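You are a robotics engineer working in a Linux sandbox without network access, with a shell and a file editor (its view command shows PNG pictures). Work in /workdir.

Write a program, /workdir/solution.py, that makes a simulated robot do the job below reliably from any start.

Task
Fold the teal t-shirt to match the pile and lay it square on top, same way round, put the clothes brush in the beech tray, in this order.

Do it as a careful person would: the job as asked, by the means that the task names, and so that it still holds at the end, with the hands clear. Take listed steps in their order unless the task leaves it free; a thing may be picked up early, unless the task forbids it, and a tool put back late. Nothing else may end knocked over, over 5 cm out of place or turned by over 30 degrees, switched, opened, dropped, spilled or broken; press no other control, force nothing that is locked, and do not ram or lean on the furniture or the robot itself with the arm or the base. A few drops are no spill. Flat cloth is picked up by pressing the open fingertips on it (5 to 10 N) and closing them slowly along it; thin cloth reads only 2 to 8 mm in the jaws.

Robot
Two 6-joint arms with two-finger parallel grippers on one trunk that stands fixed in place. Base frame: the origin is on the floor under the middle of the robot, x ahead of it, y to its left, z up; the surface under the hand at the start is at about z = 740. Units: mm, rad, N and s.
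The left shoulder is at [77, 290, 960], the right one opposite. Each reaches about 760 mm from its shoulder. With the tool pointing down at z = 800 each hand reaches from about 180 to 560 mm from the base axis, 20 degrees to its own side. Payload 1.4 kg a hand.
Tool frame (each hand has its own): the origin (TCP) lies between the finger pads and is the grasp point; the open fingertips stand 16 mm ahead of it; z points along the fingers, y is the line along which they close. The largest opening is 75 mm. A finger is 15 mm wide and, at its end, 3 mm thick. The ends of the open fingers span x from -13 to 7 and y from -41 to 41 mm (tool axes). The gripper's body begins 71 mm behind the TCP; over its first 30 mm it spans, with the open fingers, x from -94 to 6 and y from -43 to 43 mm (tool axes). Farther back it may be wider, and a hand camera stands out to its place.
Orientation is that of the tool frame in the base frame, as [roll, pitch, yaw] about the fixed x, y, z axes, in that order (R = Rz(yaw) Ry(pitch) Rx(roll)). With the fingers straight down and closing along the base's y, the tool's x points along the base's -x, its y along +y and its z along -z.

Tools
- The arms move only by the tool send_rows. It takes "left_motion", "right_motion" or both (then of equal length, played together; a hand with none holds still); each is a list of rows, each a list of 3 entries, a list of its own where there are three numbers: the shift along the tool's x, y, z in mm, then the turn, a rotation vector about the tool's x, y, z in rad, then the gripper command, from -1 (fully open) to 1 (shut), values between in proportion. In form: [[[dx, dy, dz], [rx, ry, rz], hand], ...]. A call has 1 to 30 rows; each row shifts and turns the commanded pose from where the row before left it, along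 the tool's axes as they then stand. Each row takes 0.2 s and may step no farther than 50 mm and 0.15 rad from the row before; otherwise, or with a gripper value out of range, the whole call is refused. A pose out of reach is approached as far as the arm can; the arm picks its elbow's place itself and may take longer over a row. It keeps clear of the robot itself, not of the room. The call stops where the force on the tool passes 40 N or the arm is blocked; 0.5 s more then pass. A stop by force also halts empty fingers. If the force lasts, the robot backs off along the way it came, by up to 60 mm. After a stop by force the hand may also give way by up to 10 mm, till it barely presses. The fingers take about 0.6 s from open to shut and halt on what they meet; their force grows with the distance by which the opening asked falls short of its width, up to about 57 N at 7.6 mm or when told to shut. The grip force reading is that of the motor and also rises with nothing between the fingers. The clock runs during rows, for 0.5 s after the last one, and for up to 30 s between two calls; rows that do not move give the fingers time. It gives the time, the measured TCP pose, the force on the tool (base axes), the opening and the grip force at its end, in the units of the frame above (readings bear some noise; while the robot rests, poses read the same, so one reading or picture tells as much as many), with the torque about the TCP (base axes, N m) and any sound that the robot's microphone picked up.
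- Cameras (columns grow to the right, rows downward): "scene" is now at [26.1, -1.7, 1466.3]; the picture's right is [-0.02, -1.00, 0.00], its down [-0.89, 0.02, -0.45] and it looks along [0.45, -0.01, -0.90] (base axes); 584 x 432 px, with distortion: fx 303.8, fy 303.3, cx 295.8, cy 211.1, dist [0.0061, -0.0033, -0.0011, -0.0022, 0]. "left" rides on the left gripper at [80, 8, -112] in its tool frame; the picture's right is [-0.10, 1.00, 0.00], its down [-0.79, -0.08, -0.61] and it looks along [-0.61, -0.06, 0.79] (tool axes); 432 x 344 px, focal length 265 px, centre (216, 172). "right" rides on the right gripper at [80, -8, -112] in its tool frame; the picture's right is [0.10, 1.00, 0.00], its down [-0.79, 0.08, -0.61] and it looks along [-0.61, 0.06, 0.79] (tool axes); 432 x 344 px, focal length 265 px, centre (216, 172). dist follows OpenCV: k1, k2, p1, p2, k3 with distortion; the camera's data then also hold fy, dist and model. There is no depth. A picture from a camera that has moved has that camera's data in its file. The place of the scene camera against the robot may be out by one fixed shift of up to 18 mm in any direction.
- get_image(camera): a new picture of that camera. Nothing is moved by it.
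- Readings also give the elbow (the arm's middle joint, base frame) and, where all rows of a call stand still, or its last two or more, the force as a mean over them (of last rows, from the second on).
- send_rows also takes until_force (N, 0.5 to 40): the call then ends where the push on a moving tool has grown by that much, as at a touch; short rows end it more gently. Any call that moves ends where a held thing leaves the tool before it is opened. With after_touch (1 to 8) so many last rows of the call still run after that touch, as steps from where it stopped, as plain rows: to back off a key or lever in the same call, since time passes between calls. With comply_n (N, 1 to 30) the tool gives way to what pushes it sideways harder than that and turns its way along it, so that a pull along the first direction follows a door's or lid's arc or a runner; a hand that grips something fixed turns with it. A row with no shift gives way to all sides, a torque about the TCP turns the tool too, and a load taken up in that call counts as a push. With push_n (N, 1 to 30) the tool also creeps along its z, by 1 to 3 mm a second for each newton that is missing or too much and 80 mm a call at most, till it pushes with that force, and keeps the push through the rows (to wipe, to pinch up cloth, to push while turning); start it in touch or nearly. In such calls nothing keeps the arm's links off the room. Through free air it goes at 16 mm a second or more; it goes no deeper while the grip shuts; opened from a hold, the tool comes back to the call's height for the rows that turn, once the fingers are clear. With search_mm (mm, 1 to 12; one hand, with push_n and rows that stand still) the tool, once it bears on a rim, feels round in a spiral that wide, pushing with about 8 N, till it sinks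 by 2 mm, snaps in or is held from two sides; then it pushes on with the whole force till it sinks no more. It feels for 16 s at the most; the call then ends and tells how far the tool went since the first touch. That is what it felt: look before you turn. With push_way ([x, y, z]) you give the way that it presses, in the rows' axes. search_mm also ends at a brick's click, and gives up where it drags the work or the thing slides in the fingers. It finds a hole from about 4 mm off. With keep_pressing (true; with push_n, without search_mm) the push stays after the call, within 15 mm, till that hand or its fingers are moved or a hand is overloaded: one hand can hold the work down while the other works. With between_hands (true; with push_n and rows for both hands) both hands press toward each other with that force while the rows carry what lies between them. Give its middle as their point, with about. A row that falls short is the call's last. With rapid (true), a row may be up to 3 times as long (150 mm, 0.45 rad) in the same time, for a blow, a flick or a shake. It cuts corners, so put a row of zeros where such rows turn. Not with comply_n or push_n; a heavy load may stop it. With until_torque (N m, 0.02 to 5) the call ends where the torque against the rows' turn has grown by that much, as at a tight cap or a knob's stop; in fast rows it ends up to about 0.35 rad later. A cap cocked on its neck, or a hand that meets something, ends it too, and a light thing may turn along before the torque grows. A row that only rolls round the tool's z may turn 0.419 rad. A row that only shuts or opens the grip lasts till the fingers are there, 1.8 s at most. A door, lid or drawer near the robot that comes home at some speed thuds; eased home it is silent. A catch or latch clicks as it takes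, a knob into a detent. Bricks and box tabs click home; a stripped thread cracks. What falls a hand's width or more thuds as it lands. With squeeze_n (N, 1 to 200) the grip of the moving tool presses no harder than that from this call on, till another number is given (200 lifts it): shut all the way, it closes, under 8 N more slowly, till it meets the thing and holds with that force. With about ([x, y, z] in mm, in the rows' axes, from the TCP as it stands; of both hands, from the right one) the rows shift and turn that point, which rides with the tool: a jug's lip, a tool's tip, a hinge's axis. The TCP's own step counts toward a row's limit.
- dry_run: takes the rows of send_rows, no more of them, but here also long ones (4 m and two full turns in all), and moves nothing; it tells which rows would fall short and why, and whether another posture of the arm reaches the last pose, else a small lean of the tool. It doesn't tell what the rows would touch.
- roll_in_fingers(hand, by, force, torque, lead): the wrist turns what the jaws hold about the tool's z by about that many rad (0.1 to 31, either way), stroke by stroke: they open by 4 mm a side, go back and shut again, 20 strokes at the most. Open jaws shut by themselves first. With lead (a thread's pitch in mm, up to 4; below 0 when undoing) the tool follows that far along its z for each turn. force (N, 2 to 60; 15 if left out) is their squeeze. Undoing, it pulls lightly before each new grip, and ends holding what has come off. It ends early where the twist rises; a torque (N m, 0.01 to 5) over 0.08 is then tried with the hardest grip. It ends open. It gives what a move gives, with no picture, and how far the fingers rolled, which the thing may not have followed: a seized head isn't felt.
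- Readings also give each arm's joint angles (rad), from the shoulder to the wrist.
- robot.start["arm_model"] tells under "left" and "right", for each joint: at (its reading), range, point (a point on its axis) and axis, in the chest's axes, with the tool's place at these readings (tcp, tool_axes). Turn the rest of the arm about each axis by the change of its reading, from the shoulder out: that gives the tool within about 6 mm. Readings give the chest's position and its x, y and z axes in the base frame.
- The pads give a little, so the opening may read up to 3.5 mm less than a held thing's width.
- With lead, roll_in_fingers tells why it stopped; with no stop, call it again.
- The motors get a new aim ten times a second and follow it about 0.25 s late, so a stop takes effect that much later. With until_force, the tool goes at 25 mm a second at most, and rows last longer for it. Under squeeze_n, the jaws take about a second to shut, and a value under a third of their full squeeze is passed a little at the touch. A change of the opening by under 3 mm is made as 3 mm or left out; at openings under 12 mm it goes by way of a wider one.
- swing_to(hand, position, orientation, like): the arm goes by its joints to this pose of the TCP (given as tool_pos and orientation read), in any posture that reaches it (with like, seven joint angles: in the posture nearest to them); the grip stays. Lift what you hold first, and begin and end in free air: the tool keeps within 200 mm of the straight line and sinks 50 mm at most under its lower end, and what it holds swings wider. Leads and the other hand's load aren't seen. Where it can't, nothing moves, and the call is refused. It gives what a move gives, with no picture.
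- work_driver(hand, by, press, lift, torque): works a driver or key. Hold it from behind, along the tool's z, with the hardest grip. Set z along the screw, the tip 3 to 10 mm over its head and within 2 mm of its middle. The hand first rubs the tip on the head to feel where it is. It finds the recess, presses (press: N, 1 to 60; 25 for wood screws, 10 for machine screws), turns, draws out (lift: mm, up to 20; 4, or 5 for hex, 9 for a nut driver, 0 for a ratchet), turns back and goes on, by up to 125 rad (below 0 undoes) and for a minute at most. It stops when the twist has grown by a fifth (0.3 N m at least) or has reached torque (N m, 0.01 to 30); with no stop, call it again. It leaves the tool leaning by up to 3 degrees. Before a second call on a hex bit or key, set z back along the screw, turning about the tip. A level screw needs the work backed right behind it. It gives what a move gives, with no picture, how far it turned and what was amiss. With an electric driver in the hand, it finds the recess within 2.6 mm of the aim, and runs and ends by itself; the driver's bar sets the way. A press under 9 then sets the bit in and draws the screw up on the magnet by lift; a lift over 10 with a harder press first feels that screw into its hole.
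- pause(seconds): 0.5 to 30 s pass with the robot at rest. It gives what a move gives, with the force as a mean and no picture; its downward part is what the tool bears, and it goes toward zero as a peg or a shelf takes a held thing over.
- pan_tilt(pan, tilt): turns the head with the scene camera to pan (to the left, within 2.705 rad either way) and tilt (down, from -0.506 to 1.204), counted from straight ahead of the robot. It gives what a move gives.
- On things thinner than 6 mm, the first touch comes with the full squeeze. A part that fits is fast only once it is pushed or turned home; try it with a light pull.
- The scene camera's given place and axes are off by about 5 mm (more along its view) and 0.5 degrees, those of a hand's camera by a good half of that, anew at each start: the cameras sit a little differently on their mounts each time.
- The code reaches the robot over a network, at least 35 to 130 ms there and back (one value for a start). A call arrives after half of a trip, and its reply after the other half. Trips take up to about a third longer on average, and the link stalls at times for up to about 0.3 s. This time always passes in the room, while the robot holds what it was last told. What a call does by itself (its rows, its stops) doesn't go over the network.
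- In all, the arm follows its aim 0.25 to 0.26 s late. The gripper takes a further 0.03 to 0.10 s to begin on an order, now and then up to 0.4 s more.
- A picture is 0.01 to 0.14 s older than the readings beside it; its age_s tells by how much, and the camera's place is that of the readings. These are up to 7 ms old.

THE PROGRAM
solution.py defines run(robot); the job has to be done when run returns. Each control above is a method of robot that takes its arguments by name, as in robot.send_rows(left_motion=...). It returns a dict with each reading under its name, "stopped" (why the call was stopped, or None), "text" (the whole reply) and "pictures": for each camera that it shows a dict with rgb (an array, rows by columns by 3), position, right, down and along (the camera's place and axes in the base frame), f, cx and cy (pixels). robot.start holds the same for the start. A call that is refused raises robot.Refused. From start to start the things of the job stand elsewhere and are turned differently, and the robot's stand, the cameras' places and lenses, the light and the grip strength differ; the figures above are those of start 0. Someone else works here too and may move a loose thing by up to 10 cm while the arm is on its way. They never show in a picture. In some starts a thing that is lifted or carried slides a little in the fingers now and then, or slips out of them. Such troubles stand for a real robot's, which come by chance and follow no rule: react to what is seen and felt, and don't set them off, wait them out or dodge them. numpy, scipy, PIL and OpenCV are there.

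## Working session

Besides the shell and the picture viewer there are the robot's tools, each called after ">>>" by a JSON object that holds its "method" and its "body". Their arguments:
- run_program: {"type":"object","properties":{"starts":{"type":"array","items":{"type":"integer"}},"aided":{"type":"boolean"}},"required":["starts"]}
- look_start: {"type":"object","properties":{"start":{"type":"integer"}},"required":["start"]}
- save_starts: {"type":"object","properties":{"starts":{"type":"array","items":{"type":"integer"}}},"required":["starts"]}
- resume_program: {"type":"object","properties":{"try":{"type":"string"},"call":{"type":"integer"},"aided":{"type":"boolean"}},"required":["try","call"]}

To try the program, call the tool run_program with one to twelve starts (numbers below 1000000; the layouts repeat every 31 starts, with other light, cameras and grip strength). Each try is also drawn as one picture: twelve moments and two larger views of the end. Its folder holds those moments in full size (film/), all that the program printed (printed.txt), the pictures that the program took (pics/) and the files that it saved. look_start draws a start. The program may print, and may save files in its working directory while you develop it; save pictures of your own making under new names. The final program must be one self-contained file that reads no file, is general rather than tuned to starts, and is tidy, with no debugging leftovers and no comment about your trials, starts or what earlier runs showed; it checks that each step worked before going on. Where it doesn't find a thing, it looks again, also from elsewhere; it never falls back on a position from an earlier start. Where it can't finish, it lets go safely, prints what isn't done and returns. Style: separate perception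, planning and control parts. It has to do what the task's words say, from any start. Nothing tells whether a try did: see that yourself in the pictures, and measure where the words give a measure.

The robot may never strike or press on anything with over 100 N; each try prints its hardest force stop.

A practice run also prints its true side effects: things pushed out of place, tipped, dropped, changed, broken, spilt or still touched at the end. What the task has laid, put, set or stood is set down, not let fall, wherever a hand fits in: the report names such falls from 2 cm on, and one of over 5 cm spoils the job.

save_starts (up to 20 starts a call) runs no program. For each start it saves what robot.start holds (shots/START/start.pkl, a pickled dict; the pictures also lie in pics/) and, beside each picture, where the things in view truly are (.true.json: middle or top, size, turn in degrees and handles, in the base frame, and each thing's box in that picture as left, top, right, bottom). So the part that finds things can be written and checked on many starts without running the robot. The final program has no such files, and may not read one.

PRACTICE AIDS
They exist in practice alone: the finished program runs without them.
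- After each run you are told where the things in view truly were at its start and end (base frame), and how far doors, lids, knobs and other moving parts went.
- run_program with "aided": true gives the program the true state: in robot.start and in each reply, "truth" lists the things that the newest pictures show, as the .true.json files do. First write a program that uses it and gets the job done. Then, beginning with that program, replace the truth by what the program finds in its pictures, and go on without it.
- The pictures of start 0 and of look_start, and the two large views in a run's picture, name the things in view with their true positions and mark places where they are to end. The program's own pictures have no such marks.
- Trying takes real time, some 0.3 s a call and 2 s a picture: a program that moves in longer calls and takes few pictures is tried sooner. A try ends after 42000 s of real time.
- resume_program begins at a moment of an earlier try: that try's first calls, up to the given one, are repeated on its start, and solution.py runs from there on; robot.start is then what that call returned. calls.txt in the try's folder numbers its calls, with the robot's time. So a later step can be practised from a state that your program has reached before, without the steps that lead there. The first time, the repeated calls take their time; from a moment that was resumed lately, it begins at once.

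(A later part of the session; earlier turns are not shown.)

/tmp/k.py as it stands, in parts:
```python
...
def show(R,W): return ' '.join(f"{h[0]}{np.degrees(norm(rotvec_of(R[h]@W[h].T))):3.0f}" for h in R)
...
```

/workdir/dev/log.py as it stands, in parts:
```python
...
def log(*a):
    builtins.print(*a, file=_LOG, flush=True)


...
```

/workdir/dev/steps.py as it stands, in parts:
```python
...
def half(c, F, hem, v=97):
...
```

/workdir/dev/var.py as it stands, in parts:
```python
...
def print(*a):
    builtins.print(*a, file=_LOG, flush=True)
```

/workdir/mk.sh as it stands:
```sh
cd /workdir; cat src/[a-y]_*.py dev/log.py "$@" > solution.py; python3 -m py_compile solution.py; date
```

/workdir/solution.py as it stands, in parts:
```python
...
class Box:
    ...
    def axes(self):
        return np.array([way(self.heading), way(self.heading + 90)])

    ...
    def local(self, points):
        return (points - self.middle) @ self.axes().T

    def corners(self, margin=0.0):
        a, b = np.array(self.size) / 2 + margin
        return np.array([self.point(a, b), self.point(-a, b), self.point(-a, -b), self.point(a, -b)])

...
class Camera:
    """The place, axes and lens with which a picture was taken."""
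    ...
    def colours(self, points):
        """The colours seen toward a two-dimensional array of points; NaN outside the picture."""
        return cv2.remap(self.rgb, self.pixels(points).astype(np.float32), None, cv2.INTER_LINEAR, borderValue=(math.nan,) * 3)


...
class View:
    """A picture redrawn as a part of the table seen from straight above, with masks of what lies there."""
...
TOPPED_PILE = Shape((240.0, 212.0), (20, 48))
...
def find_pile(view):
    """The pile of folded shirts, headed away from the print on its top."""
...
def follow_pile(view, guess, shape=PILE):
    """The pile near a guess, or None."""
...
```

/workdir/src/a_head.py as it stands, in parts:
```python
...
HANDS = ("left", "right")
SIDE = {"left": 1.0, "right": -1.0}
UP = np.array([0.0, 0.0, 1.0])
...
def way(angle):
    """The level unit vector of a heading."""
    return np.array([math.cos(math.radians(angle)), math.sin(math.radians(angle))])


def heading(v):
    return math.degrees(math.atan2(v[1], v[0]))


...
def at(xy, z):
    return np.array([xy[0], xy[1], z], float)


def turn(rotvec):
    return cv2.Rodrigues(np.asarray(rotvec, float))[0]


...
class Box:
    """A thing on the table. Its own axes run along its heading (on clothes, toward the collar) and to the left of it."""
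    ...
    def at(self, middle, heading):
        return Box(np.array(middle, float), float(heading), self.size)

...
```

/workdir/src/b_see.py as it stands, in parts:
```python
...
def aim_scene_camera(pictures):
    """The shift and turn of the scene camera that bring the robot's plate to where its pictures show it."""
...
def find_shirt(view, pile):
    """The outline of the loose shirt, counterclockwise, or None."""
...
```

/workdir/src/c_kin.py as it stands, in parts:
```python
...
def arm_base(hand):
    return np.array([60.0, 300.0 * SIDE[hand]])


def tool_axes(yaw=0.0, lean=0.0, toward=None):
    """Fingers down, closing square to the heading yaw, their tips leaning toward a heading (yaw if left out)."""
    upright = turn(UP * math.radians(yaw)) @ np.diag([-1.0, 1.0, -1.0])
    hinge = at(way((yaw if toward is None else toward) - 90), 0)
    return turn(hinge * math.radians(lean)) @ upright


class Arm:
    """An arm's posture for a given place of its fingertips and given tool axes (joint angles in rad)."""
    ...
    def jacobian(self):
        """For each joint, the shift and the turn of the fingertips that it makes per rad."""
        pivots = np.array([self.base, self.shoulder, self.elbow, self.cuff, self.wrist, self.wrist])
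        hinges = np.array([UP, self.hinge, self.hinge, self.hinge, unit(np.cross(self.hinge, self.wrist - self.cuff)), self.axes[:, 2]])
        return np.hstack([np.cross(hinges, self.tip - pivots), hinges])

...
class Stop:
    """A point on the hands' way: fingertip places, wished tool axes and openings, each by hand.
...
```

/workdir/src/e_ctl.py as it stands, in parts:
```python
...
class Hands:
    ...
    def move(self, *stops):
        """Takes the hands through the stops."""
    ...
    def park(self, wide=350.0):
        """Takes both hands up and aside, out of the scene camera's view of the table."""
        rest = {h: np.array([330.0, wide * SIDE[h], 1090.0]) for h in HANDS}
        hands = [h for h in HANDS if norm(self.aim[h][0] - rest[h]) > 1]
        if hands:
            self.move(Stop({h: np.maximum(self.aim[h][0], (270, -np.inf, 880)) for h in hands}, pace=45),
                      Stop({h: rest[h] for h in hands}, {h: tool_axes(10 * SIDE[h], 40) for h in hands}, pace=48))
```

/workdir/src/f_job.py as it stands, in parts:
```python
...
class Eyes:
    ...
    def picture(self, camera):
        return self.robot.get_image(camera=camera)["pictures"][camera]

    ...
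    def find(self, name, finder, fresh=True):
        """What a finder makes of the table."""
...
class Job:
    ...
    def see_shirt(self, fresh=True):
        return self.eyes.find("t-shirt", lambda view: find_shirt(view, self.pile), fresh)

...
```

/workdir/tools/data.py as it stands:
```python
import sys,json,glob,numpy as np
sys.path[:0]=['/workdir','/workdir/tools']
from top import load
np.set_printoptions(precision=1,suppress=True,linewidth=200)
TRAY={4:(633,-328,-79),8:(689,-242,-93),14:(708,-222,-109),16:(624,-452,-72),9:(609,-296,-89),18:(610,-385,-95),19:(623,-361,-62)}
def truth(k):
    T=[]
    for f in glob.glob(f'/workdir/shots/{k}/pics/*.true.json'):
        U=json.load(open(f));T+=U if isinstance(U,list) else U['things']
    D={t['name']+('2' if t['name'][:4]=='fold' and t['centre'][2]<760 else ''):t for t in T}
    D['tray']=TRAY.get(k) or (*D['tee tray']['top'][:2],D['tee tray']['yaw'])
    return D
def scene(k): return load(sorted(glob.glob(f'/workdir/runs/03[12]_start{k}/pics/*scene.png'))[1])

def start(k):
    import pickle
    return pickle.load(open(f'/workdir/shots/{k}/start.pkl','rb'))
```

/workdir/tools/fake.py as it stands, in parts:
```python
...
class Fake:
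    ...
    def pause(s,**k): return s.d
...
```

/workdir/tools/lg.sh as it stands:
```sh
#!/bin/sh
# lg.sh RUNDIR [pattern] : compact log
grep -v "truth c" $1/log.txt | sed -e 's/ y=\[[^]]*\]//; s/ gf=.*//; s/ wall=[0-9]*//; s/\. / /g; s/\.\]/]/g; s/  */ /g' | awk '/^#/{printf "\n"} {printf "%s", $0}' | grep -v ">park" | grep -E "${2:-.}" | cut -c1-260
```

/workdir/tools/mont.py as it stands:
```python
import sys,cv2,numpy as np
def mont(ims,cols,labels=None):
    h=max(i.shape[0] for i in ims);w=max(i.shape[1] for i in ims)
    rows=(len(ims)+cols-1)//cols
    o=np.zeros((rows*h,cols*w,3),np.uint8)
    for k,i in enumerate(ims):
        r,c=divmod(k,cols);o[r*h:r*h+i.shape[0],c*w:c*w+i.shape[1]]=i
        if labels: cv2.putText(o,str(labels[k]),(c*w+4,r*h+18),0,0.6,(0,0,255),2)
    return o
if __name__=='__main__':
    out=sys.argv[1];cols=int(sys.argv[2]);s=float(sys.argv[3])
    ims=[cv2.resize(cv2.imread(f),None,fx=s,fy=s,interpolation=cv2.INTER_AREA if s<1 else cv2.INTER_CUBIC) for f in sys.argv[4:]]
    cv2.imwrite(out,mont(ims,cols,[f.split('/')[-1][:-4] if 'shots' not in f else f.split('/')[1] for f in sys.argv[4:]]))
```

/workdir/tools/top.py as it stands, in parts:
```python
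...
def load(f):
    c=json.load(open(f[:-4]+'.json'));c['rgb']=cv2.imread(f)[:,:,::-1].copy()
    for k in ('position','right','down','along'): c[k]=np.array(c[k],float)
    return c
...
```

View /workdir/runs/033_start4/film.png

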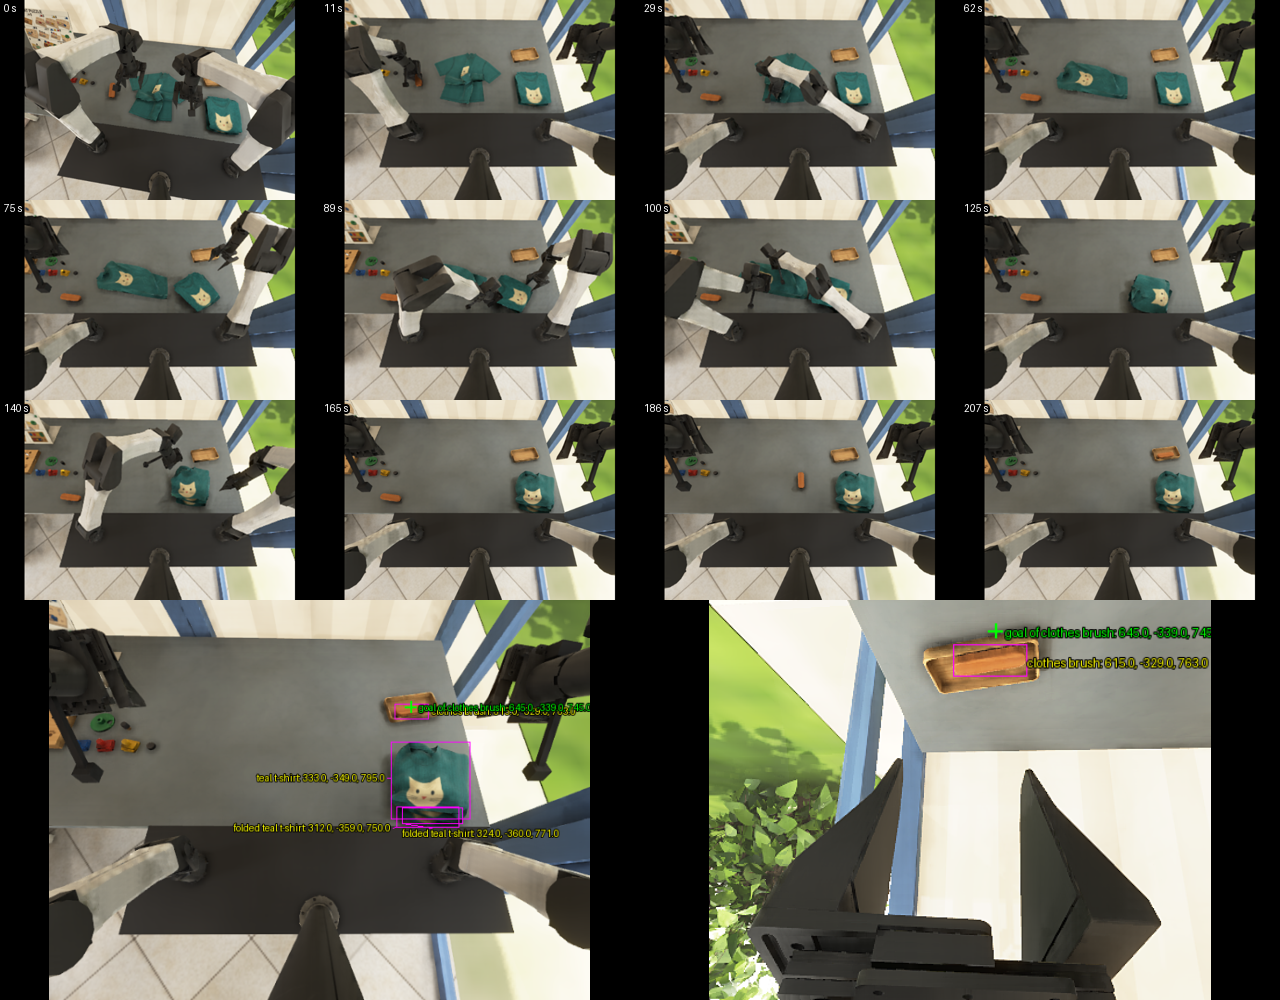

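```bash
cd /workdir; cat runs/033_start4/printed.txt; cat > tools/seen.sh <<'E'
#!/bin/sh
# seen.sh RUNDIR : what was seen, against the truth
grep -E "pic |SEEN|NOTE|truth|!!|TEXT" $1/log.txt | grep -v ndarray | sed -e 's/Box(np.array(//; s/\.0//g; s/\.,/,/g; s/  */ /g; s/truth //; s/)//g' | awk '/^#/{printf "\n"} {printf "%s", $0}' | grep -E "${2:-.}" | cut -c1-330
E
sh tools/seen.sh runs/033_start4
```

```text
#1 pic scene survey clothes [423, 406, 756] 16 folded [359, -341, 771] 0 folded [356, -338, 750] -2
#3 pic scene survey clothes [423, 406, 756] 16 folded [359, -341, 771] 0 folded [356, -338, 750] -2 SEEN pile [358, -339], -0.4, (234, 204 SEEN tray [633, -326], -79.6, (191, 102 NOTE find_brush [424, 408], 16.1, (118, 43 SEEN brush [424, 408], 16.1, (118, 43 NOTE plan_strip [424, 177], 77, (460, 216 NOTE plan_brush_rest [285, 5
#5 pic left survey>shift_brush>grasp_brush NOTE find_brush [401, 400], 11.4, (118, 43
#7 pic left survey>shift_brush>grasp_brush NOTE find_brush [416, 402], 10.7, (118, 43
#14 pic scene survey clothes [283, 549, 756] 82 folded [359, -341, 771] 0 folded [356, -338, 750] -2 NOTE find_brush [284, 551], 81.2, (118, 43 SEEN brush [284, 551], 81.2, (118, 43
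#25 pic scene fetch_pile>see_shirt clothes [283, 549, 756] 82 folded [359, -341, 771] 0 folded [356, -338, 750] -2 NOTE measure_strip [425, 182], 75.3, (489, 220 SEEN pile [358, -339], -0.5, (234, 204 NOTE plan_arcs [[109, 39]]
#33 pic scene fetch_pile>see_pile clothes [283, 549, 756] 82 folded [333, -226, 771] 38 folded [339, -248, 750] 31 SEEN pile [336, -232], 37.5, (234, 204
#40 pic scene fetch_pile>see_pile clothes [283, 549, 756] 82 folded [325, -188, 771] 72 folded [320, -195, 750] 56 SEEN pile [326, -188], 70.3, (234, 204 NOTE measure_strip [425, 182], 75.1, (488, 217 !! strain fold_onto_pile>carry_cloth 05 {} {'left': [196, -248, 800], 'right': [387, -316, 800]} !! strain fold_onto_pile>carry_c
#48 pic scene fold_onto_pile clothes [283, 549, 756] 82 folded [325, -188, 771] 72 folded [320, -195, 750] 55 !! strain return_pile 0 {'left': 9, 'right': 0} {'left': [223, -68, 749], 'right': [431, -313, 748]}
#57 pic scene return_pile>see_pile clothes [283, 549, 756] 82 folded [370, -212, 771] -13 folded [357, -210, 750] -7 SEEN pile [376, -201], -11.6, (234, 204 NOTE plan_arcs [[-70, 3], [-70, 8]]
#69 pic scene return_pile>see_pile clothes [283, 549, 756] 82 folded [324, -360, 771] -16 folded [312, -359, 750] -11 SEEN pile [331, -353], -13.6, (234, 204 NOTE find_brush [284, 551], 81.1, (118, 43 SEEN brush [284, 551], 81.1, (118, 43 SEEN tray [633, -327], -79.6, (191, 102
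#71 pic left put_brush_in_tray>shift_brush>grasp_brush NOTE find_brush [279, 525], 78.1, (118, 43
#73 pic left put_brush_in_tray>shift_brush>grasp_brush NOTE find_brush [281, 536], 84.4, (118, 43
#80 pic scene put_brush_in_tray clothes [409, -6, 756] 2 folded [324, -360, 771] -16 folded [312, -359, 750] -11 NOTE find_brush [411, -6], 1.2, (118, 43 SEEN brush [411, -6], 1.2, (118, 43 SEEN tray [633, -326], -79.5, (191, 102
#82 pic right put_brush_in_tray>shift_brush>grasp_brush NOTE find_brush [411, 14], 6, (118, 43
#84 pic right put_brush_in_tray>shift_brush>grasp_brush NOTE find_brush [415, 15], 3, (118, 43
#88 pic right put_brush_in_tray>shift_brush
#92 pic scene put_brush_in_tray clothes [615, -329, 763] 100 folded [324, -360, 771] -16 folded [312, -359, 750] -11 NOTE find_brush [622, -330], -73.1, (118, 43 SEEN brush [622, -330], -73.1, (118, 43 SEEN tray [644, -337], -79.7, (191, 102
```

```bash
cd /workdir && cat > tools/show.py <<'E'
"""show.py RUN what[,what] [-k starts] : rectified crops (strip, berth, laid, end) with the true boxes"""
import sys,glob,re,pickle,argparse
sys.path.insert(0,'/workdir/tools')
from data import *
from solution import *
from mont import mont
def runs(r,k=None):
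    D=[d for x in r.split(',') for d in glob.glob(f'/workdir/runs/{x}_*')]
    return [d for d in sorted(D,key=lambda d:[int(x) for x in re.findall(r'\d+',d)]) if (not k or num(d) in k) and os.path.exists(d+'/data.pkl')]
def num(d): return int(re.findall(r'\d+',d)[1])
def pick(D,what):
    S=[x for x in D if x['cam']=='scene']
    f=dict(first=('survey',-1),strip=('see_shirt',0),pushed=('fetch_pile>see_pile',0),berth=('fetch_pile',-1),laid=('fold_onto',0),tidy=('fold_onto',-1),back=('return_pile',0),end=('',-1))[what]
    S=[x for x in S if f[0] in x['tag']] or S[-1:]
    return S[f[1]]
def boxes(x): return [Box(np.array(t['centre'][:2]),t['yaw']+90,(244,215)) for t in sorted((t for t in x['truth'] if t['name'][:4]=='fold'),key=lambda t:-t['centre'][2])]
def crop(x,b,half,z,s):
    A,L=np.meshgrid(np.arange(half[0],-half[0],-1/s),np.arange(half[1],-half[1],-1/s),indexing='ij')
    P=b.middle+np.stack([A,L],-1)@b.axes()
    return (255*(np.nan_to_num(Camera(x['pic'],x['fix'] if x['fix'] is not None else np.zeros(6)).colours(np.dstack([P,A*0+z])))[:,:,::-1]/255)**.7).astype('u1').copy()
if __name__=='__main__':
    a=argparse.ArgumentParser();a.add_argument('run');a.add_argument('t');a.add_argument('-k',type=int,nargs='*');a.add_argument('-s',type=float,default=.7);a.add_argument('-c',type=int,default=6);a=a.parse_args()
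    ims=[];R=runs(a.run,a.k)
    for d in R:
        D=pickle.load(open(d+'/data.pkl','rb'));col=[]
        for w in a.t.split(','):
            x=pick(D,w);B=boxes(x)
            if w=='strip': im=crop(x,Box(np.array([424.,177]),77,0),(270,170),746,a.s)
            elif w=='first': im=crop(x,Box(np.array([460.,100]),0,0),(280,170),746,a.s)
            elif w=='berth': im=crop(x,Box(np.array([394.,47]),77,0),(400,170),746,a.s)
            else:
                if not B:
                    v=View(Camera(x['pic'],x['fix']));B=[follow_pile(v,find_pile(v),TOPPED_PILE)]
                im=crop(x,B[0],(170,170),793,a.s)
                for b,c in zip(B[:1],((0,0,255),)): cv2.polylines(im,[np.round((170-B[0].local(b.corners()))*a.s)[:,::-1].astype('i4')],True,c)
            col.append(im)
        ims.append(np.vstack(col) if len(R)>1 else mont(col,len(col)))
    cv2.imwrite('/workdir/v/a.png',mont(ims,min(a.c,len(ims)),[num(d) for d in R]))
E
python3 tools/show.py 033 strip,berth,laid,end -s 0.9; sh tools/lg.sh runs/033_start4 "fetch_pile|pinch|return" | grep -v pic | sed 's/fetch_pile//; s/return_pile//; s/ op=[0-9.]*//g; s/ z=\[[^]]*\]//g'; grep -A2 pinch runs/033_start4/log.txt | grep -o "op=[0-9.]* gf=[45][0-9]"
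```

```text
#15 fold_sides>take_cloth>pinch t=25.9  r tip=[288 165 763] err=[2 2 5] rot=1 F=[-3 -5 1]
#16 fold_sides>take_cloth>pinch t=29.4  r tip=[286 169 749] err=[ 3 15 25] rot=4 F=[-2 -4 6]
#18 fold_sides>take_cloth>pinch t=35.8  l tip=[631 155 763] err=[ 2 -1 5] rot=1 F=[-2 1 1]
#19 fold_sides>take_cloth>pinch t=39.7  l tip=[632 151 747] err=[ 19 -10 30] rot=5 F=[-3 0 4]
#26  t=66.9  r tip=[ 401 -493 751] err=[-0 -1 -0] rot=0 F=[ 0 -0 1]
#27  t=68.7  r tip=[ 396 -445 745] err=[-4 -4 -3] rot=1 F=[-1 0 0]
#28  t=70.3  r tip=[ 427 -374 753] err=[ 4 -6 1] rot=2 F=[-1 1 2]
#29  t=71.8  r tip=[ 434 -300 757] err=[14 -9 7] rot=3 F=[ 3 -3 3]
#30  t=73.0  r tip=[ 435 -304 755] err=[-2 4 10] rot=1 F=[-4 2 5]
#31  t=74.6  r tip=[ 453 -327 860] err=[-0 2 0] rot=0 F=[-4 1 -1]
#34  t=82.9  l tip=[366 -80 751] err=[-1 -0 0] rot=1 F=[-1 -0 1] r tip=[ 303 -392 754] err=[-2 -1 5] rot=0 F=[ 1 -1 8]
#35  t=84.8  l tip=[363 -98 748] err=[-1 15 -6] rot=3 F=[-2 5 1] r tip=[ 306 -385 755] err=[ -0 -25 10] rot=5 F=[ -2 -10 17]
#36  t=86.4  l tip=[321 -75 750] err=[ -2 21 -12] rot=4 F=[ 4 -1 -2] r tip=[ 320 -354 750] err=[-20 -23 10] rot=7 F=[-4 -8 12]
#37  t=88.5  l tip=[280 -61 750] err=[ -4 23 -12] rot=5 F=[-0 3 -1] r tip=[ 351 -319 749] err=[-24 -24 11] rot=7 F=[-3 -7 9]
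#38  t=91.5  l tip=[261 -45 869] err=[ 1 -1 5] rot=1 F=[ 3 -3 0] r tip=[ 400 -329 861] err=[-1 -1 -1] rot=1 F=[-1 0 -1]
#41 fold_onto_pile>take_cloth>pinch t=100.1  l tip=[348 211 769] err=[-2 1 -1] rot=0 F=[ 1 -0 1] r tip=[530 170 774] err=[3 5 4] rot=1 F=[2 1 1]
#42 fold_onto_pile>take_cloth>pinch t=105.1  l tip=[339 211 740] err=[ 3 -2 3] rot=1 F=[ 0 0 -2] r tip=[536 182 771] err=[26 34 62] rot=11 F=[-2 -1 7]
#49  t=130.0  l tip=[223 -66 749] err=[-0 2 -0] rot=1 F=[1 0 2] r tip=[ 430 -313 746] err=[-1 -0 -2] rot=0 F=[-1 -1 2]
#50  t=131.8  l tip=[248 -76 746] err=[-10 6 -4] rot=2 F=[-3 3 1] r tip=[ 400 -304 745] err=[ 4 -3 -2] rot=1 F=[ 5 -2 -1]
#51  t=133.2  l tip=[312 -65 749] err=[-7 11 -6] rot=3 F=[-4 3 1] r tip=[ 377 -327 743] err=[ 3 -7 -4] rot=2 F=[ 2 -2 -2]
#52  t=134.6  l tip=[365 -68 750] err=[-3 9 -5] rot=2 F=[-4 3 0] r tip=[ 351 -335 746] err=[ 2 -7 -4] rot=2 F=[ 2 -2 -1]
#53  t=135.9  l tip=[404 -76 751] err=[-0 8 -2] rot=2 F=[-2 3 1] r tip=[ 313 -326 748] err=[ 1 -5 -2] rot=1 F=[ 2 -2 1]
#54  t=137.3  l tip=[438 -97 751] err=[2 6 2] rot=1 F=[-5 5 1] r tip=[ 280 -309 749] err=[ 2 -4 1] rot=1 F=[ 2 -3 1]
#55  t=139.7  l tip=[435 -56 857] err=[ 0 2 -5] rot=1 F=[ 0 -1 -2] r tip=[ 283 -340 859] err=[ 0 2 -1] rot=1 F=[-2 2 -2]
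#58  t=148.7  r tip=[403 -53 747] err=[ 0 -1 -4] rot=0 F=[ 2 1 -0]
#59  t=150.7  r tip=[391 -99 749] err=[ 1 5 -4] rot=1 F=[-1 -1 -0]
#60  t=151.9  r tip=[ 384 -132 749] err=[ 4 5 -4] rot=2 F=[1 2 0]
#61  t=153.1  r tip=[ 376 -165 751] err=[ 3 6 -2] rot=2 F=[ 2 3 -1]
#62  t=154.4  r tip=[ 385 -142 755] err=[5 2 4] rot=1 F=[-2 -2 1]
#63  t=156.0  r tip=[ 362 -165 745] err=[ 1 4 -3] rot=1 F=[-2 2 -0]
#64  t=157.2  r tip=[ 350 -198 748] err=[ 1 6 -3] rot=2 F=[ 2 4 -2]
#65  t=158.4  r tip=[ 340 -232 750] err=[ 0 6 -2] rot=1 F=[1 2 0]
#66  t=159.6  r tip=[ 349 -212 753] err=[5 1 3] rot=1 F=[-2 -2 1]
#67  t=160.9  r tip=[ 345 -186 859] err=[ 1 1 -1] rot=0 F=[-0 -1 -1]
op=1.7 gf=53
op=1.7 gf=53
op=2.6 gf=52
op=2.3 gf=53
```

View /workdir/v/a.png

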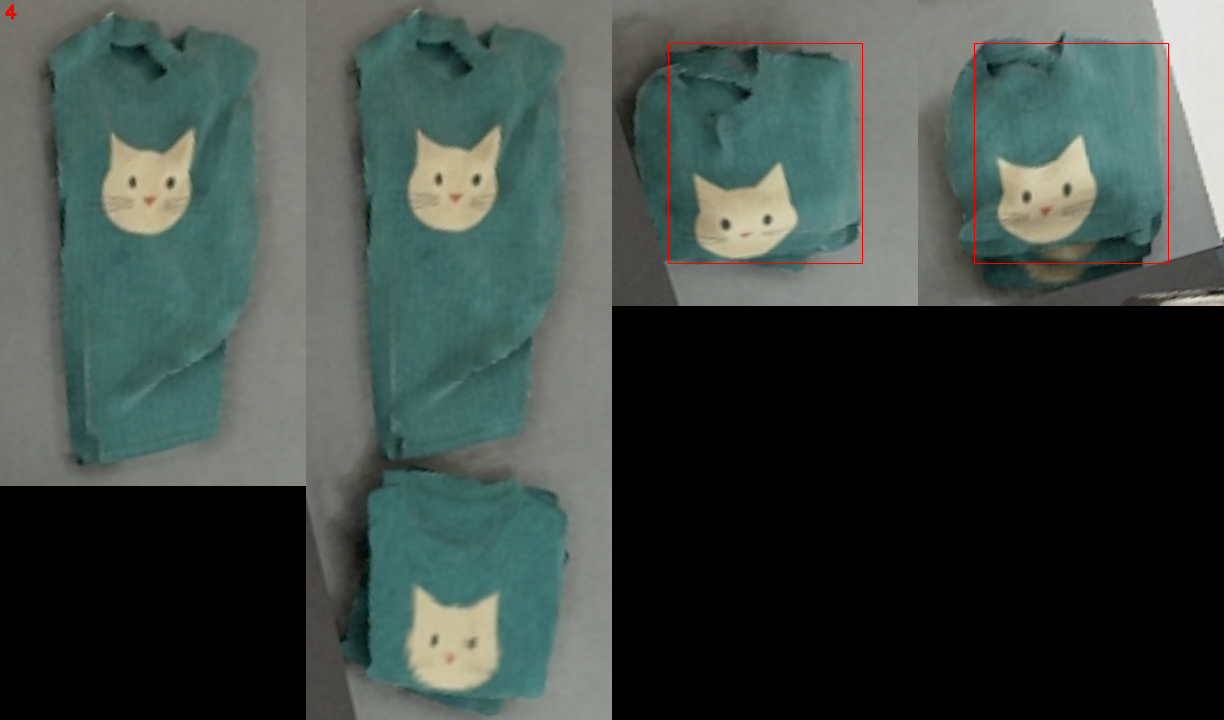

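```bash
cd /workdir && for d in runs/028_* runs/020_* runs/021_*; do echo $d $(grep -A1 "japan>pinch" $d/log.txt | grep -E "gf=[45][0-9]" | sed 's/ z=.*F=/ F=/; s/ gf.*//; s/\. / /g; s/err=\[[^]]*\]//; s/rot=[0-9]*//'); done; python3 tools/raw.py '02[08]' strip:210,600,-100,470,746 -w 300 -c 5
```

```text
runs/028_start0 r tip=[213 101 751.] F=[1 1 5.] op=3.1 l tip=[567 94 744.] F=[-5 3 3.] op=2.4
runs/028_start31 r tip=[213 102 751.] F=[-3 -4 5.] op=3.2 l tip=[567 94 745.] F=[ 3 -1 3.] op=2.7
runs/028_start62 r tip=[214 102 751.] F=[ 1 -0 6.] op=3.2 l tip=[567 93 745.] F=[-4 2 4.] op=2.9
runs/028_start93 r tip=[214 103 751.] F=[5 5 5.] op=3.2 l tip=[567 94 744.] F=[-2 1 3.] op=2.0
runs/020_start0 r tip=[213 120 751.] F=[-2 -6 6.] op=3.1 l tip=[566 92 745.] F=[ 3 -1 6.] op=2.7
runs/020_start124 r tip=[213 102 750.] F=[-2 -2 6.] op=3.1 l tip=[565 96 744.] F=[-1 1 4.] op=2.5
runs/020_start155 r tip=[215 102 750.] F=[4 5 5.] op=3.0 l tip=[565 95 744.] F=[ 3 -1 5.] op=2.4
runs/020_start31 r tip=[213 120 751.] F=[-2 -2 6.] op=3.2 l tip=[564 93 744.] F=[-6 3 4.] op=2.7
runs/020_start62 r tip=[212 120 751.] F=[-3 -6 6.] op=3.2 l tip=[564 93 744.] F=[-3 2 4.] op=2.9
runs/020_start93 r tip=[214 101 750.] F=[1 0 6.] op=3.2 l tip=[564 96 744.] F=[-7 3 5.] op=2.5
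runs/021_start0 r tip=[212 105 751.] F=[5 4 7.] op=2.0 l tip=[566 94 744.] F=[-3 1 5.] op=2.7
runs/021_start31 r tip=[214 105 750.] F=[3 3 6.] op=2.7 l tip=[565 95 745.] F=[ 4 -1 6.] op=2.4
runs/021_start62 r tip=[213 106 750.] F=[ 1 -0 6.] op=2.6 l tip=[566 96 744.] F=[-2 1 4.] op=2.6
runs/021_start93 r tip=[213 105 750.] F=[ 1 -0 6.] op=2.2 l tip=[564 96 744.] F=[1 1 7.] op=2.5
```

View /workdir/v/a.png

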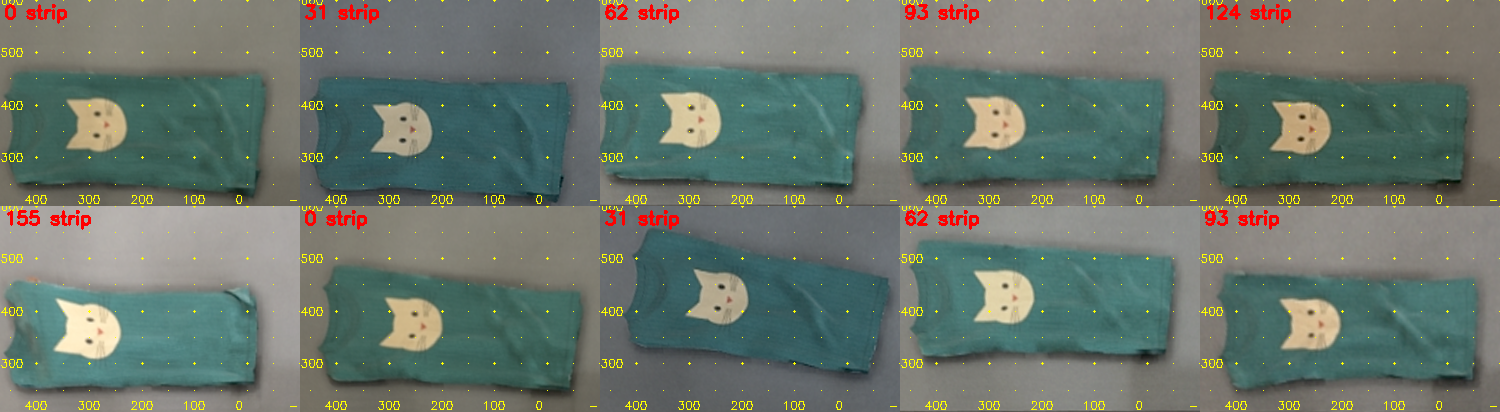

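```bash
cd /workdir
cat > dev/e22.py <<'E'


def run(robot):
    job = Job(robot)
    c, e = job.hands, job.eyes
    job.pile = e.find("pile", find_pile)
    m = job.see_shirt(False).mean(0)
    for h in HANDS:
        s = SIDE[h]
        r = heading(m - arm_base(h))
        def go(yaw, lean, z, back, off=(0, 0, 0), toward=None, pic=True):
            c.move(Stop({h: at(m - back * way(yaw), z) + off}, {h: tool_axes(yaw, lean, toward)}, 75, pace=45))
            if pic:
                e.picture(h)
        go(r, 0, 900, -20)
        robot.pause(seconds=1.0)
        e.picture(h)
        go(r, 20, 930, -70, pic=False)
        go(r, 0, 900, -20)
        go(r, -20, 870, 30, pic=False)
        go(r, 0, 900, -20)
        go(r + 30, 20, 900, -20, at(50 * way(r + 90), 0), r + 90, pic=False)
        go(r, 0, 900, -20)
        go(r - 30, 20, 900, -20, at(50 * way(r - 90), 0), r - 90, pic=False)
        go(r, 0, 900, -20)
        go(r + 70, 0, 900, 0)
        go(r - 70, 0, 900, 0)
        go(r, 30, 900, -150)
        go(r, 0, 830, 30)
        go(r, -25, 930, 80)
        go(r + 70 * s, 30, 860, 0, at(120 * way(r), 0), r)
        c.park()
E
sh mk.sh dev/e22.py; python3 tools/fake.py 4 0 7 12 | grep -E "!!|Error|end|File"
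```

```text
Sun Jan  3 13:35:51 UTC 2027
== end 4 70.6 cpu 1
== end 0 69.6 cpu 1
== end 7 70.2 cpu 1
== end 12 69.8 cpu 1
```

>>> {"method": "run_program", "body": {"starts": [4,0,7,12], "aided": true}}

```text
start 4: the program ran to its end; ended at 78 s after 62 calls; force stops 0; side effects: none; picture: runs/034_start4/film.png
truly, at the start (base frame, mm): teal t-shirt middle [450.0, 96.0, 747.0], its own corners (two of the hem, then the upper outer ends) [[286.0, 257.0, 742.0], [268.0, -27.0, 742.0], [484.0, -143.0, 742.0], [562.0, 321.0, 742.0]], the middle of its top edge [639.0, 68.0, 746.0], 67% lying open; clothes brush middle [423.0, 406.0, 756.0], turned -74.0 degrees; folded teal t-shirt middle [359.0, -341.0, 771.0], turned -90.0 degrees; folded teal t-shirt middle [356.0, -338.0, 750.0], turned -92.0 degrees
truly, at the end (base frame, mm): teal t-shirt middle [450.0, 96.0, 747.0], its own corners (two of the hem, then the upper outer ends) [[286.0, 257.0, 742.0], [268.0, -27.0, 742.0], [484.0, -143.0, 742.0], [562.0, 321.0, 742.0]], the middle of its top edge [639.0, 68.0, 746.0], 67% lying open; clothes brush middle [423.0, 406.0, 756.0], turned -74.0 degrees; tee tray top [633.0, -328.0, 745.0], turned -79.0 degrees; folded teal t-shirt middle [359.0, -341.0, 771.0], turned -90.0 degrees; folded teal t-shirt middle [356.0, -338.0, 750.0], turned -92.0 degrees

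start 0: the program ran to its end; ended at 79 s after 62 calls; force stops 0; side effects: none; picture: runs/034_start0/film.png
truly, at the start (base frame, mm): teal t-shirt middle [384.0, 37.0, 747.0], its own corners (two of the hem, then the upper outer ends) [[220.0, 198.0, 742.0], [202.0, -86.0, 742.0], [418.0, -202.0, 743.0], [496.0, 262.0, 743.0]], the middle of its top edge [573.0, 9.0, 746.0], 67% lying open; clothes brush middle [303.0, 333.0, 756.0], turned 114.0 degrees; tee tray top [519.0, -367.0, 745.0], turned -95.0 degrees; folded teal t-shirt middle [306.0, -395.0, 771.0], turned -91.0 degrees; folded teal t-shirt middle [303.0, -392.0, 750.0], turned -93.0 degrees
truly, at the end (base frame, mm): teal t-shirt middle [384.0, 37.0, 747.0], its own corners (two of the hem, then the upper outer ends) [[220.0, 198.0, 742.0], [202.0, -86.0, 742.0], [418.0, -202.0, 743.0], [496.0, 262.0, 743.0]], the middle of its top edge [573.0, 9.0, 746.0], 67% lying open; clothes brush middle [303.0, 333.0, 756.0], turned 114.0 degrees; tee tray top [519.0, -367.0, 745.0], turned -95.0 degrees; folded teal t-shirt middle [306.0, -395.0, 771.0], turned -91.0 degrees; folded teal t-shirt middle [303.0, -392.0, 750.0], turned -93.0 degrees; beech tray middle [519.0, -367.0, 752.0], turned -95.0 degrees; wheel knob middle [420.0, 530.0, 749.0], turned -90.0 degrees

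start 7: the program ran to its end; ended at 79 s after 62 calls; force stops 0; side effects: none; picture: runs/034_start7/film.png
truly, at the start (base frame, mm): teal t-shirt middle [425.0, 80.0, 747.0], its own corners (two of the hem, then the upper outer ends) [[264.0, 245.0, 742.0], [239.0, -38.0, 743.0], [454.0, -159.0, 744.0], [541.0, 303.0, 743.0]], the middle of its top edge [614.0, 46.0, 746.0], 66% lying open; clothes brush middle [424.0, 396.0, 756.0], turned 6.0 degrees; tee tray top [550.0, -203.0, 745.0], turned -100.0 degrees; wheel knob middle [420.0, 580.0, 749.0], turned -90.0 degrees; folded teal t-shirt middle [307.0, -304.0, 771.0], turned -89.0 degrees; folded teal t-shirt middle [304.0, -301.0, 750.0], turned -92.0 degrees; yellow slider middle [422.0, 652.0, 757.0], turned -102.0 degrees; red slider middle [422.0, 735.0, 757.0], turned -82.0 degrees; stop peg middle [495.0, 680.0, 755.0], turned -90.0 degrees; beech tray middle [550.0, -203.0, 752.0], turned -100.0 degrees; blue slider middle [422.0, 818.0, 757.0], turned -85.0 degrees
truly, at the end (base frame, mm): teal t-shirt middle [425.0, 80.0, 747.0], its own corners (two of the hem, then the upper outer ends) [[264.0, 245.0, 742.0], [239.0, -38.0, 743.0], [454.0, -159.0, 744.0], [541.0, 303.0, 743.0]], the middle of its top edge [614.0, 46.0, 746.0], 66% lying open; clothes brush middle [424.0, 396.0, 756.0], turned 6.0 degrees; tee tray top [550.0, -203.0, 745.0], turned -100.0 degrees; folded teal t-shirt middle [307.0, -304.0, 771.0], turned -89.0 degrees; folded teal t-shirt middle [304.0, -301.0, 750.0], turned -92.0 degrees; wheel knob middle [420.0, 580.0, 749.0], turned -90.0 degrees

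start 12: the program ran to its end; ended at 80 s after 62 calls; force stops 0; side effects: none; picture: runs/034_start12/film.png
truly, at the start (base frame, mm): teal t-shirt middle [434.0, 37.0, 747.0], its own corners (two of the hem, then the upper outer ends) [[270.0, 199.0, 742.0], [252.0, -86.0, 742.0], [468.0, -202.0, 743.0], [546.0, 262.0, 743.0]], the middle of its top edge [623.0, 9.0, 746.0], 67% lying open; clothes brush middle [429.0, 329.0, 756.0], turned 33.0 degrees; tee tray top [625.0, -296.0, 745.0], turned -76.0 degrees; folded teal t-shirt middle [361.0, -416.0, 771.0], turned -89.0 degrees; folded teal t-shirt middle [358.0, -412.0, 750.0], turned -91.0 degrees; beech tray middle [625.0, -296.0, 752.0], turned -76.0 degrees; wheel knob middle [470.0, 530.0, 749.0], turned -90.0 degrees
truly, at the end (base frame, mm): teal t-shirt middle [434.0, 37.0, 747.0], its own corners (two of the hem, then the upper outer ends) [[270.0, 199.0, 742.0], [252.0, -86.0, 742.0], [468.0, -202.0, 743.0], [546.0, 262.0, 743.0]], the middle of its top edge [623.0, 9.0, 746.0], 67% lying open; clothes brush middle [429.0, 329.0, 756.0], turned 33.0 degrees; tee tray top [625.0, -296.0, 745.0], turned -76.0 degrees; folded teal t-shirt middle [361.0, -416.0, 771.0], turned -89.0 degrees; folded teal t-shirt middle [358.0, -412.0, 750.0], turned -91.0 degrees; wheel knob middle [470.0, 530.0, 749.0], turned -90.0 degrees
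```

```bash
cd /workdir && cat > /tmp/k.py <<'E'
import sys,pickle; sys.path.insert(0,'/workdir/tools')
from show import *
from scipy.ndimage import map_coordinates
def rays(p):
    rgb=cv2.GaussianBlur(p['rgb'].astype('f4'),(0,0),1)+6;r,g,b=np.moveaxis(rgb,-1,0)
    m=((g>1.4*r)&(b>.7*g)&(b<1.35*g)).astype('u1');m=cv2.morphologyEx(m,cv2.MORPH_OPEN,np.ones((3,3),'u1'))
    free=np.ones(m.shape,'u1');free[:4]=free[-4:]=0;free[:,:4]=free[:,-4:]=0
    for P in ([(120,118),(165,118),(175,344),(0,344),(20,225)],[(265,118),(310,118),(412,225),(432,344),(255,344)],[(0,235),(432,235),(432,344),(0,344)]): cv2.fillPoly(free,[np.array(P)],0)
    C=np.vstack([c[:,0] for c in cv2.findContours(m,cv2.RETR_EXTERNAL,cv2.CHAIN_APPROX_NONE)[0]]);C=C[free[C[:,1],C[:,0]]>0][::2]
    return np.c_[(C-(p['cx'],p['cy']))/p['f'],np.ones(len(C))]@Camera(p).axes.T,C
OUT={};ims=[]
for k in (4,0,7,12):
    D=pickle.load(open(f'runs/034_start{k}/data.pkl','rb'));fix=aim_scene_camera([D[0]['pic'],D[1]['pic']])
    v=View(Camera(D[1]['pic'],fix));o=find_shirt(v,find_pile(v))
    m=cv2.fillPoly(np.zeros(v.seen.shape,'u1'),[np.round((o-v.low)/v.step).astype('i4')],1)
    sdf=cv2.GaussianBlur(cv2.distanceTransform(1-m,cv2.DIST_L2,0)-cv2.distanceTransform(m,cv2.DIST_L2,0),(0,0),1)*v.step
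    OUT[k]=[]
    for i,x in enumerate(D[2:]):
        h=x['cam'];R,C=rays(x['pic']);eye=np.array(x['pic']['position']);tip,A=x['poses'][h]
        def gaps(f):
            T=turn(f[3:]);e=tip+f[:3]+T@(eye-tip);t=R@T.T;q=((e+t*(743-e[2])/t[:,2:])[:,:2]-v.low)/v.step
            return map_coordinates(sdf,q.T[::-1],order=1,mode='nearest',output=float)
        doubt=np.array([10,10,10,.07,.07,.07]);f=np.zeros(6)
        for s in (20,8,3,1.5):
            r=least_squares(lambda f:np.r_[.35*np.sign(gaps(f))*np.sqrt(np.log1p((gaps(f)/s)**2)),f/doubt],f,x_scale=doubt);f=r.x
        sd=np.sqrt(np.diag(np.linalg.inv(r.jac.T@r.jac)));a=Arm(h,tip,A);q=np.linalg.solve(a.jacobian().T,f)
        OUT[k].append((h,tip,A,f,r.jac.T@r.jac-np.diag(doubt**-2.)))
        rad=np.array([np.cross(a.hinge,UP),a.hinge,UP])
        I=lambda v:' '.join(f'{int(round(t)):3d}' for t in v)
        if k in(4,7): print(k,h[0],i%12,'|',I(rad@f[:3]),'|',np.degrees(rad@f[3:]).round(1),'sd',I(sd[:3]),np.degrees(sd[3:5]).round(1),(abs(gaps(f))<3).sum())
        if k==4:
            im=x['pic']['rgb'][:,:,::-1].copy()
            for c,g in zip(C,gaps(f)): cv2.circle(im,tuple(c.tolist()),2,(0,255,255) if abs(g)<3 else (0,0,255),-1)
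            if i%12 in(0,6,7,8,9,10,11):ims.append(cv2.resize(im,None,fx=.5,fy=.5,interpolation=cv2.INTER_AREA))
pickle.dump(OUT,open('/tmp/kin.pkl','wb'));cv2.imwrite('v/a.png',mont(ims,7))
E
python3 /tmp/k.py
```

```text
4 l 0 |   8   1   7 | [-1.  -4.3  1.5] sd   3   2   1 [0.4 0.6] 194
4 l 1 |   8   1   6 | [-1.  -4.3  1.5] sd   3   2   1 [0.4 0.6] 194
4 l 2 |   8   0   5 | [-1.  -4.3  1.4] sd   3   2   1 [0.4 0.7] 195
4 l 3 |   8  -1   6 | [-1.2 -4.2  1.1] sd   3   2   1 [0.4 0.7] 192
4 l 4 |   9   3   6 | [-1.3 -4.   1.5] sd   3   2   1 [0.4 0.6] 194
4 l 5 |   7  -2   6 | [-1.  -4.3  1.2] sd   3   2   1 [0.4 0.6] 193
4 l 6 |  10  -1   9 | [-0.6 -3.2  0.8] sd   4   4   2 [0.8 0.8] 173
4 l 7 |   6  -1  10 | [-1.9 -4.1  1.9] sd   5   2   1 [0.4 0.9] 158
4 l 8 |   7  -1   5 | [-0.8 -3.3  0.8] sd   8   8   8 [2.3 2.6] 67
4 l 9 |   5   1  10 | [-1.4 -4.5  1.1] sd   1   1   1 [0.3 0.2] 171
4 l 10 |   6   0  10 | [-1.5 -4.5  1.4] sd   1   1   1 [0.3 0.3] 220
4 l 11 |   9   3   8 | [ 0.4 -2.6  1.5] sd   7   6   6 [1.9 1.6] 83
4 r 0 | -10 -11 -23 | [ 0.5  5.4 -2.5] sd   4   4   1 [0.6 0.9] 146
4 r 1 | -11 -12 -21 | [ 0.8  5.2 -2.1] sd   4   3   1 [0.5 0.8] 158
4 r 2 | -10 -10 -22 | [ 0.3  5.1 -2.6] sd   4   4   2 [0.5 0.9] 159
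4 r 3 | -10 -11 -23 | [ 0.8  5.2 -2.6] sd   5   4   2 [0.6 0.9] 144
4 r 4 | -10  -8 -22 | [ 0.6  4.9 -1.9] sd   4   3   1 [0.5 0.8] 180
4 r 5 | -10 -10 -21 | [ 0.6  5.  -2.2] sd   4   3   1 [0.5 0.8] 186
4 r 6 | -11 -17 -19 | [ 1.7  5.4 -2.1] sd   3   2   1 [0.5 0.5] 142
4 r 7 | -10  -9 -14 | [ 1.6  6.3 -1.1] sd   1   1   1 [0.2 0.4] 260
4 r 8 | -13  -8 -30 | [-0.5  4.6 -2.5] sd   8   8   5 [1.4 2.1] 73
4 r 9 |  -7  28  14 | [2.9 0.4 7.8] sd   7   8   4 [1.7 1.7] 26
4 r 10 | -11 -14 -10 | [ 1.5  5.1 -1.3] sd   2   2   1 [0.3 0.3] 222
4 r 11 | -11  -1 -17 | [ 0.8  8.4 -1.9] sd   8   7   7 [1.9 2.6] 84
7 l 0 |  10   2   1 | [ 1.3 -3.3  0.5] sd   3   2   1 [0.4 0.6] 200
7 l 1 |  10   4   1 | [ 1.1 -2.7  0.6] sd   3   2   1 [0.4 0.6] 200
7 l 2 |  10   2  -1 | [ 1.2 -2.9  0.4] sd   3   3   2 [0.4 0.6] 200
7 l 3 |   9   1   0 | [ 1.3 -2.9  0.6] sd   3   3   2 [0.4 0.6] 195
7 l 4 |   9   3   0 | [ 1.2 -3.   0.6] sd   3   2   2 [0.4 0.6] 199
7 l 5 |  10   0   0 | [ 1.  -2.7  0.2] sd   3   3   2 [0.4 0.6] 197
7 l 6 |  11  -2  -2 | [ 2.1 -2.4  0.3] sd   4   4   2 [0.8 0.9] 164
7 l 7 |  10   0   1 | [ 1.  -2.9  1. ] sd   5   2   1 [0.5 1. ] 151
7 l 8 |   5   1   6 | [-0.3 -2.3  0.5] sd   8   7   6 [2.3 2.3] 108
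7 l 9 |  10  -1   1 | [ 1.8 -2.5  0.3] sd   1   2   1 [0.9 0.4] 126
7 l 10 |   8  -1  -1 | [ 1.7 -3.4 -0.1] sd   3   3   1 [0.9 0.8] 185
7 l 11 |   9   4   5 | [ 0.2 -1.1  0.7] sd   7   6   6 [1.9 1.7] 83
7 r 0 |  12   1  -5 | [-2.  -3.   3.8] sd   4   3   2 [0.5 0.9] 187
7 r 1 |  12   2  -6 | [-2.1 -3.1  3.6] sd   4   3   2 [0.5 1. ] 192
7 r 2 |  12   2  -6 | [-2.1 -3.   3.7] sd   4   3   2 [0.5 0.9] 192
7 r 3 |  12   2  -5 | [-1.9 -3.   3.8] sd   4   3   2 [0.5 0.9] 187
7 r 4 |  12   2  -4 | [-1.4 -2.8  4.6] sd   4   3   2 [0.5 0.9] 200
7 r 5 |  12   0  -4 | [-1.7 -3.   4. ] sd   4   3   2 [0.5 0.9] 193
7 r 6 |  11   5 -11 | [-0.9 -3.5  3.5] sd   6   4   2 [0.9 1.1] 125
7 r 7 |   8   2  -3 | [-0.8 -2.9  4.8] sd   1   1   1 [0.3 0.3] 203Traceback (most recent call last):
  File "/tmp/k.py", line 19, in <module>
    h=x['cam'];R,C=rays(x['pic']);eye=np.array(x['pic']['position']);tip,A=x['poses'][h]
                   ~~~~^^^^^^^^^^
  File "/tmp/k.py", line 9, in rays
    C=np.vstack([c[:,0] for c in cv2.findContours(m,cv2.RETR_EXTERNAL,cv2.CHAIN_APPROX_NONE)[0]]);C=C[free[C[:,1],C[:,0]]>0][::2]
    return _nx.concatenate(arrs, 0, dtype=dtype, casting=casting)
           ~~~~~~~~~~~~~~~^^^^^^^^^^^^^^^^^^^^^^^^^^^^^^^^^^^^^^^
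ValueError: need at least one array to concatenate
```

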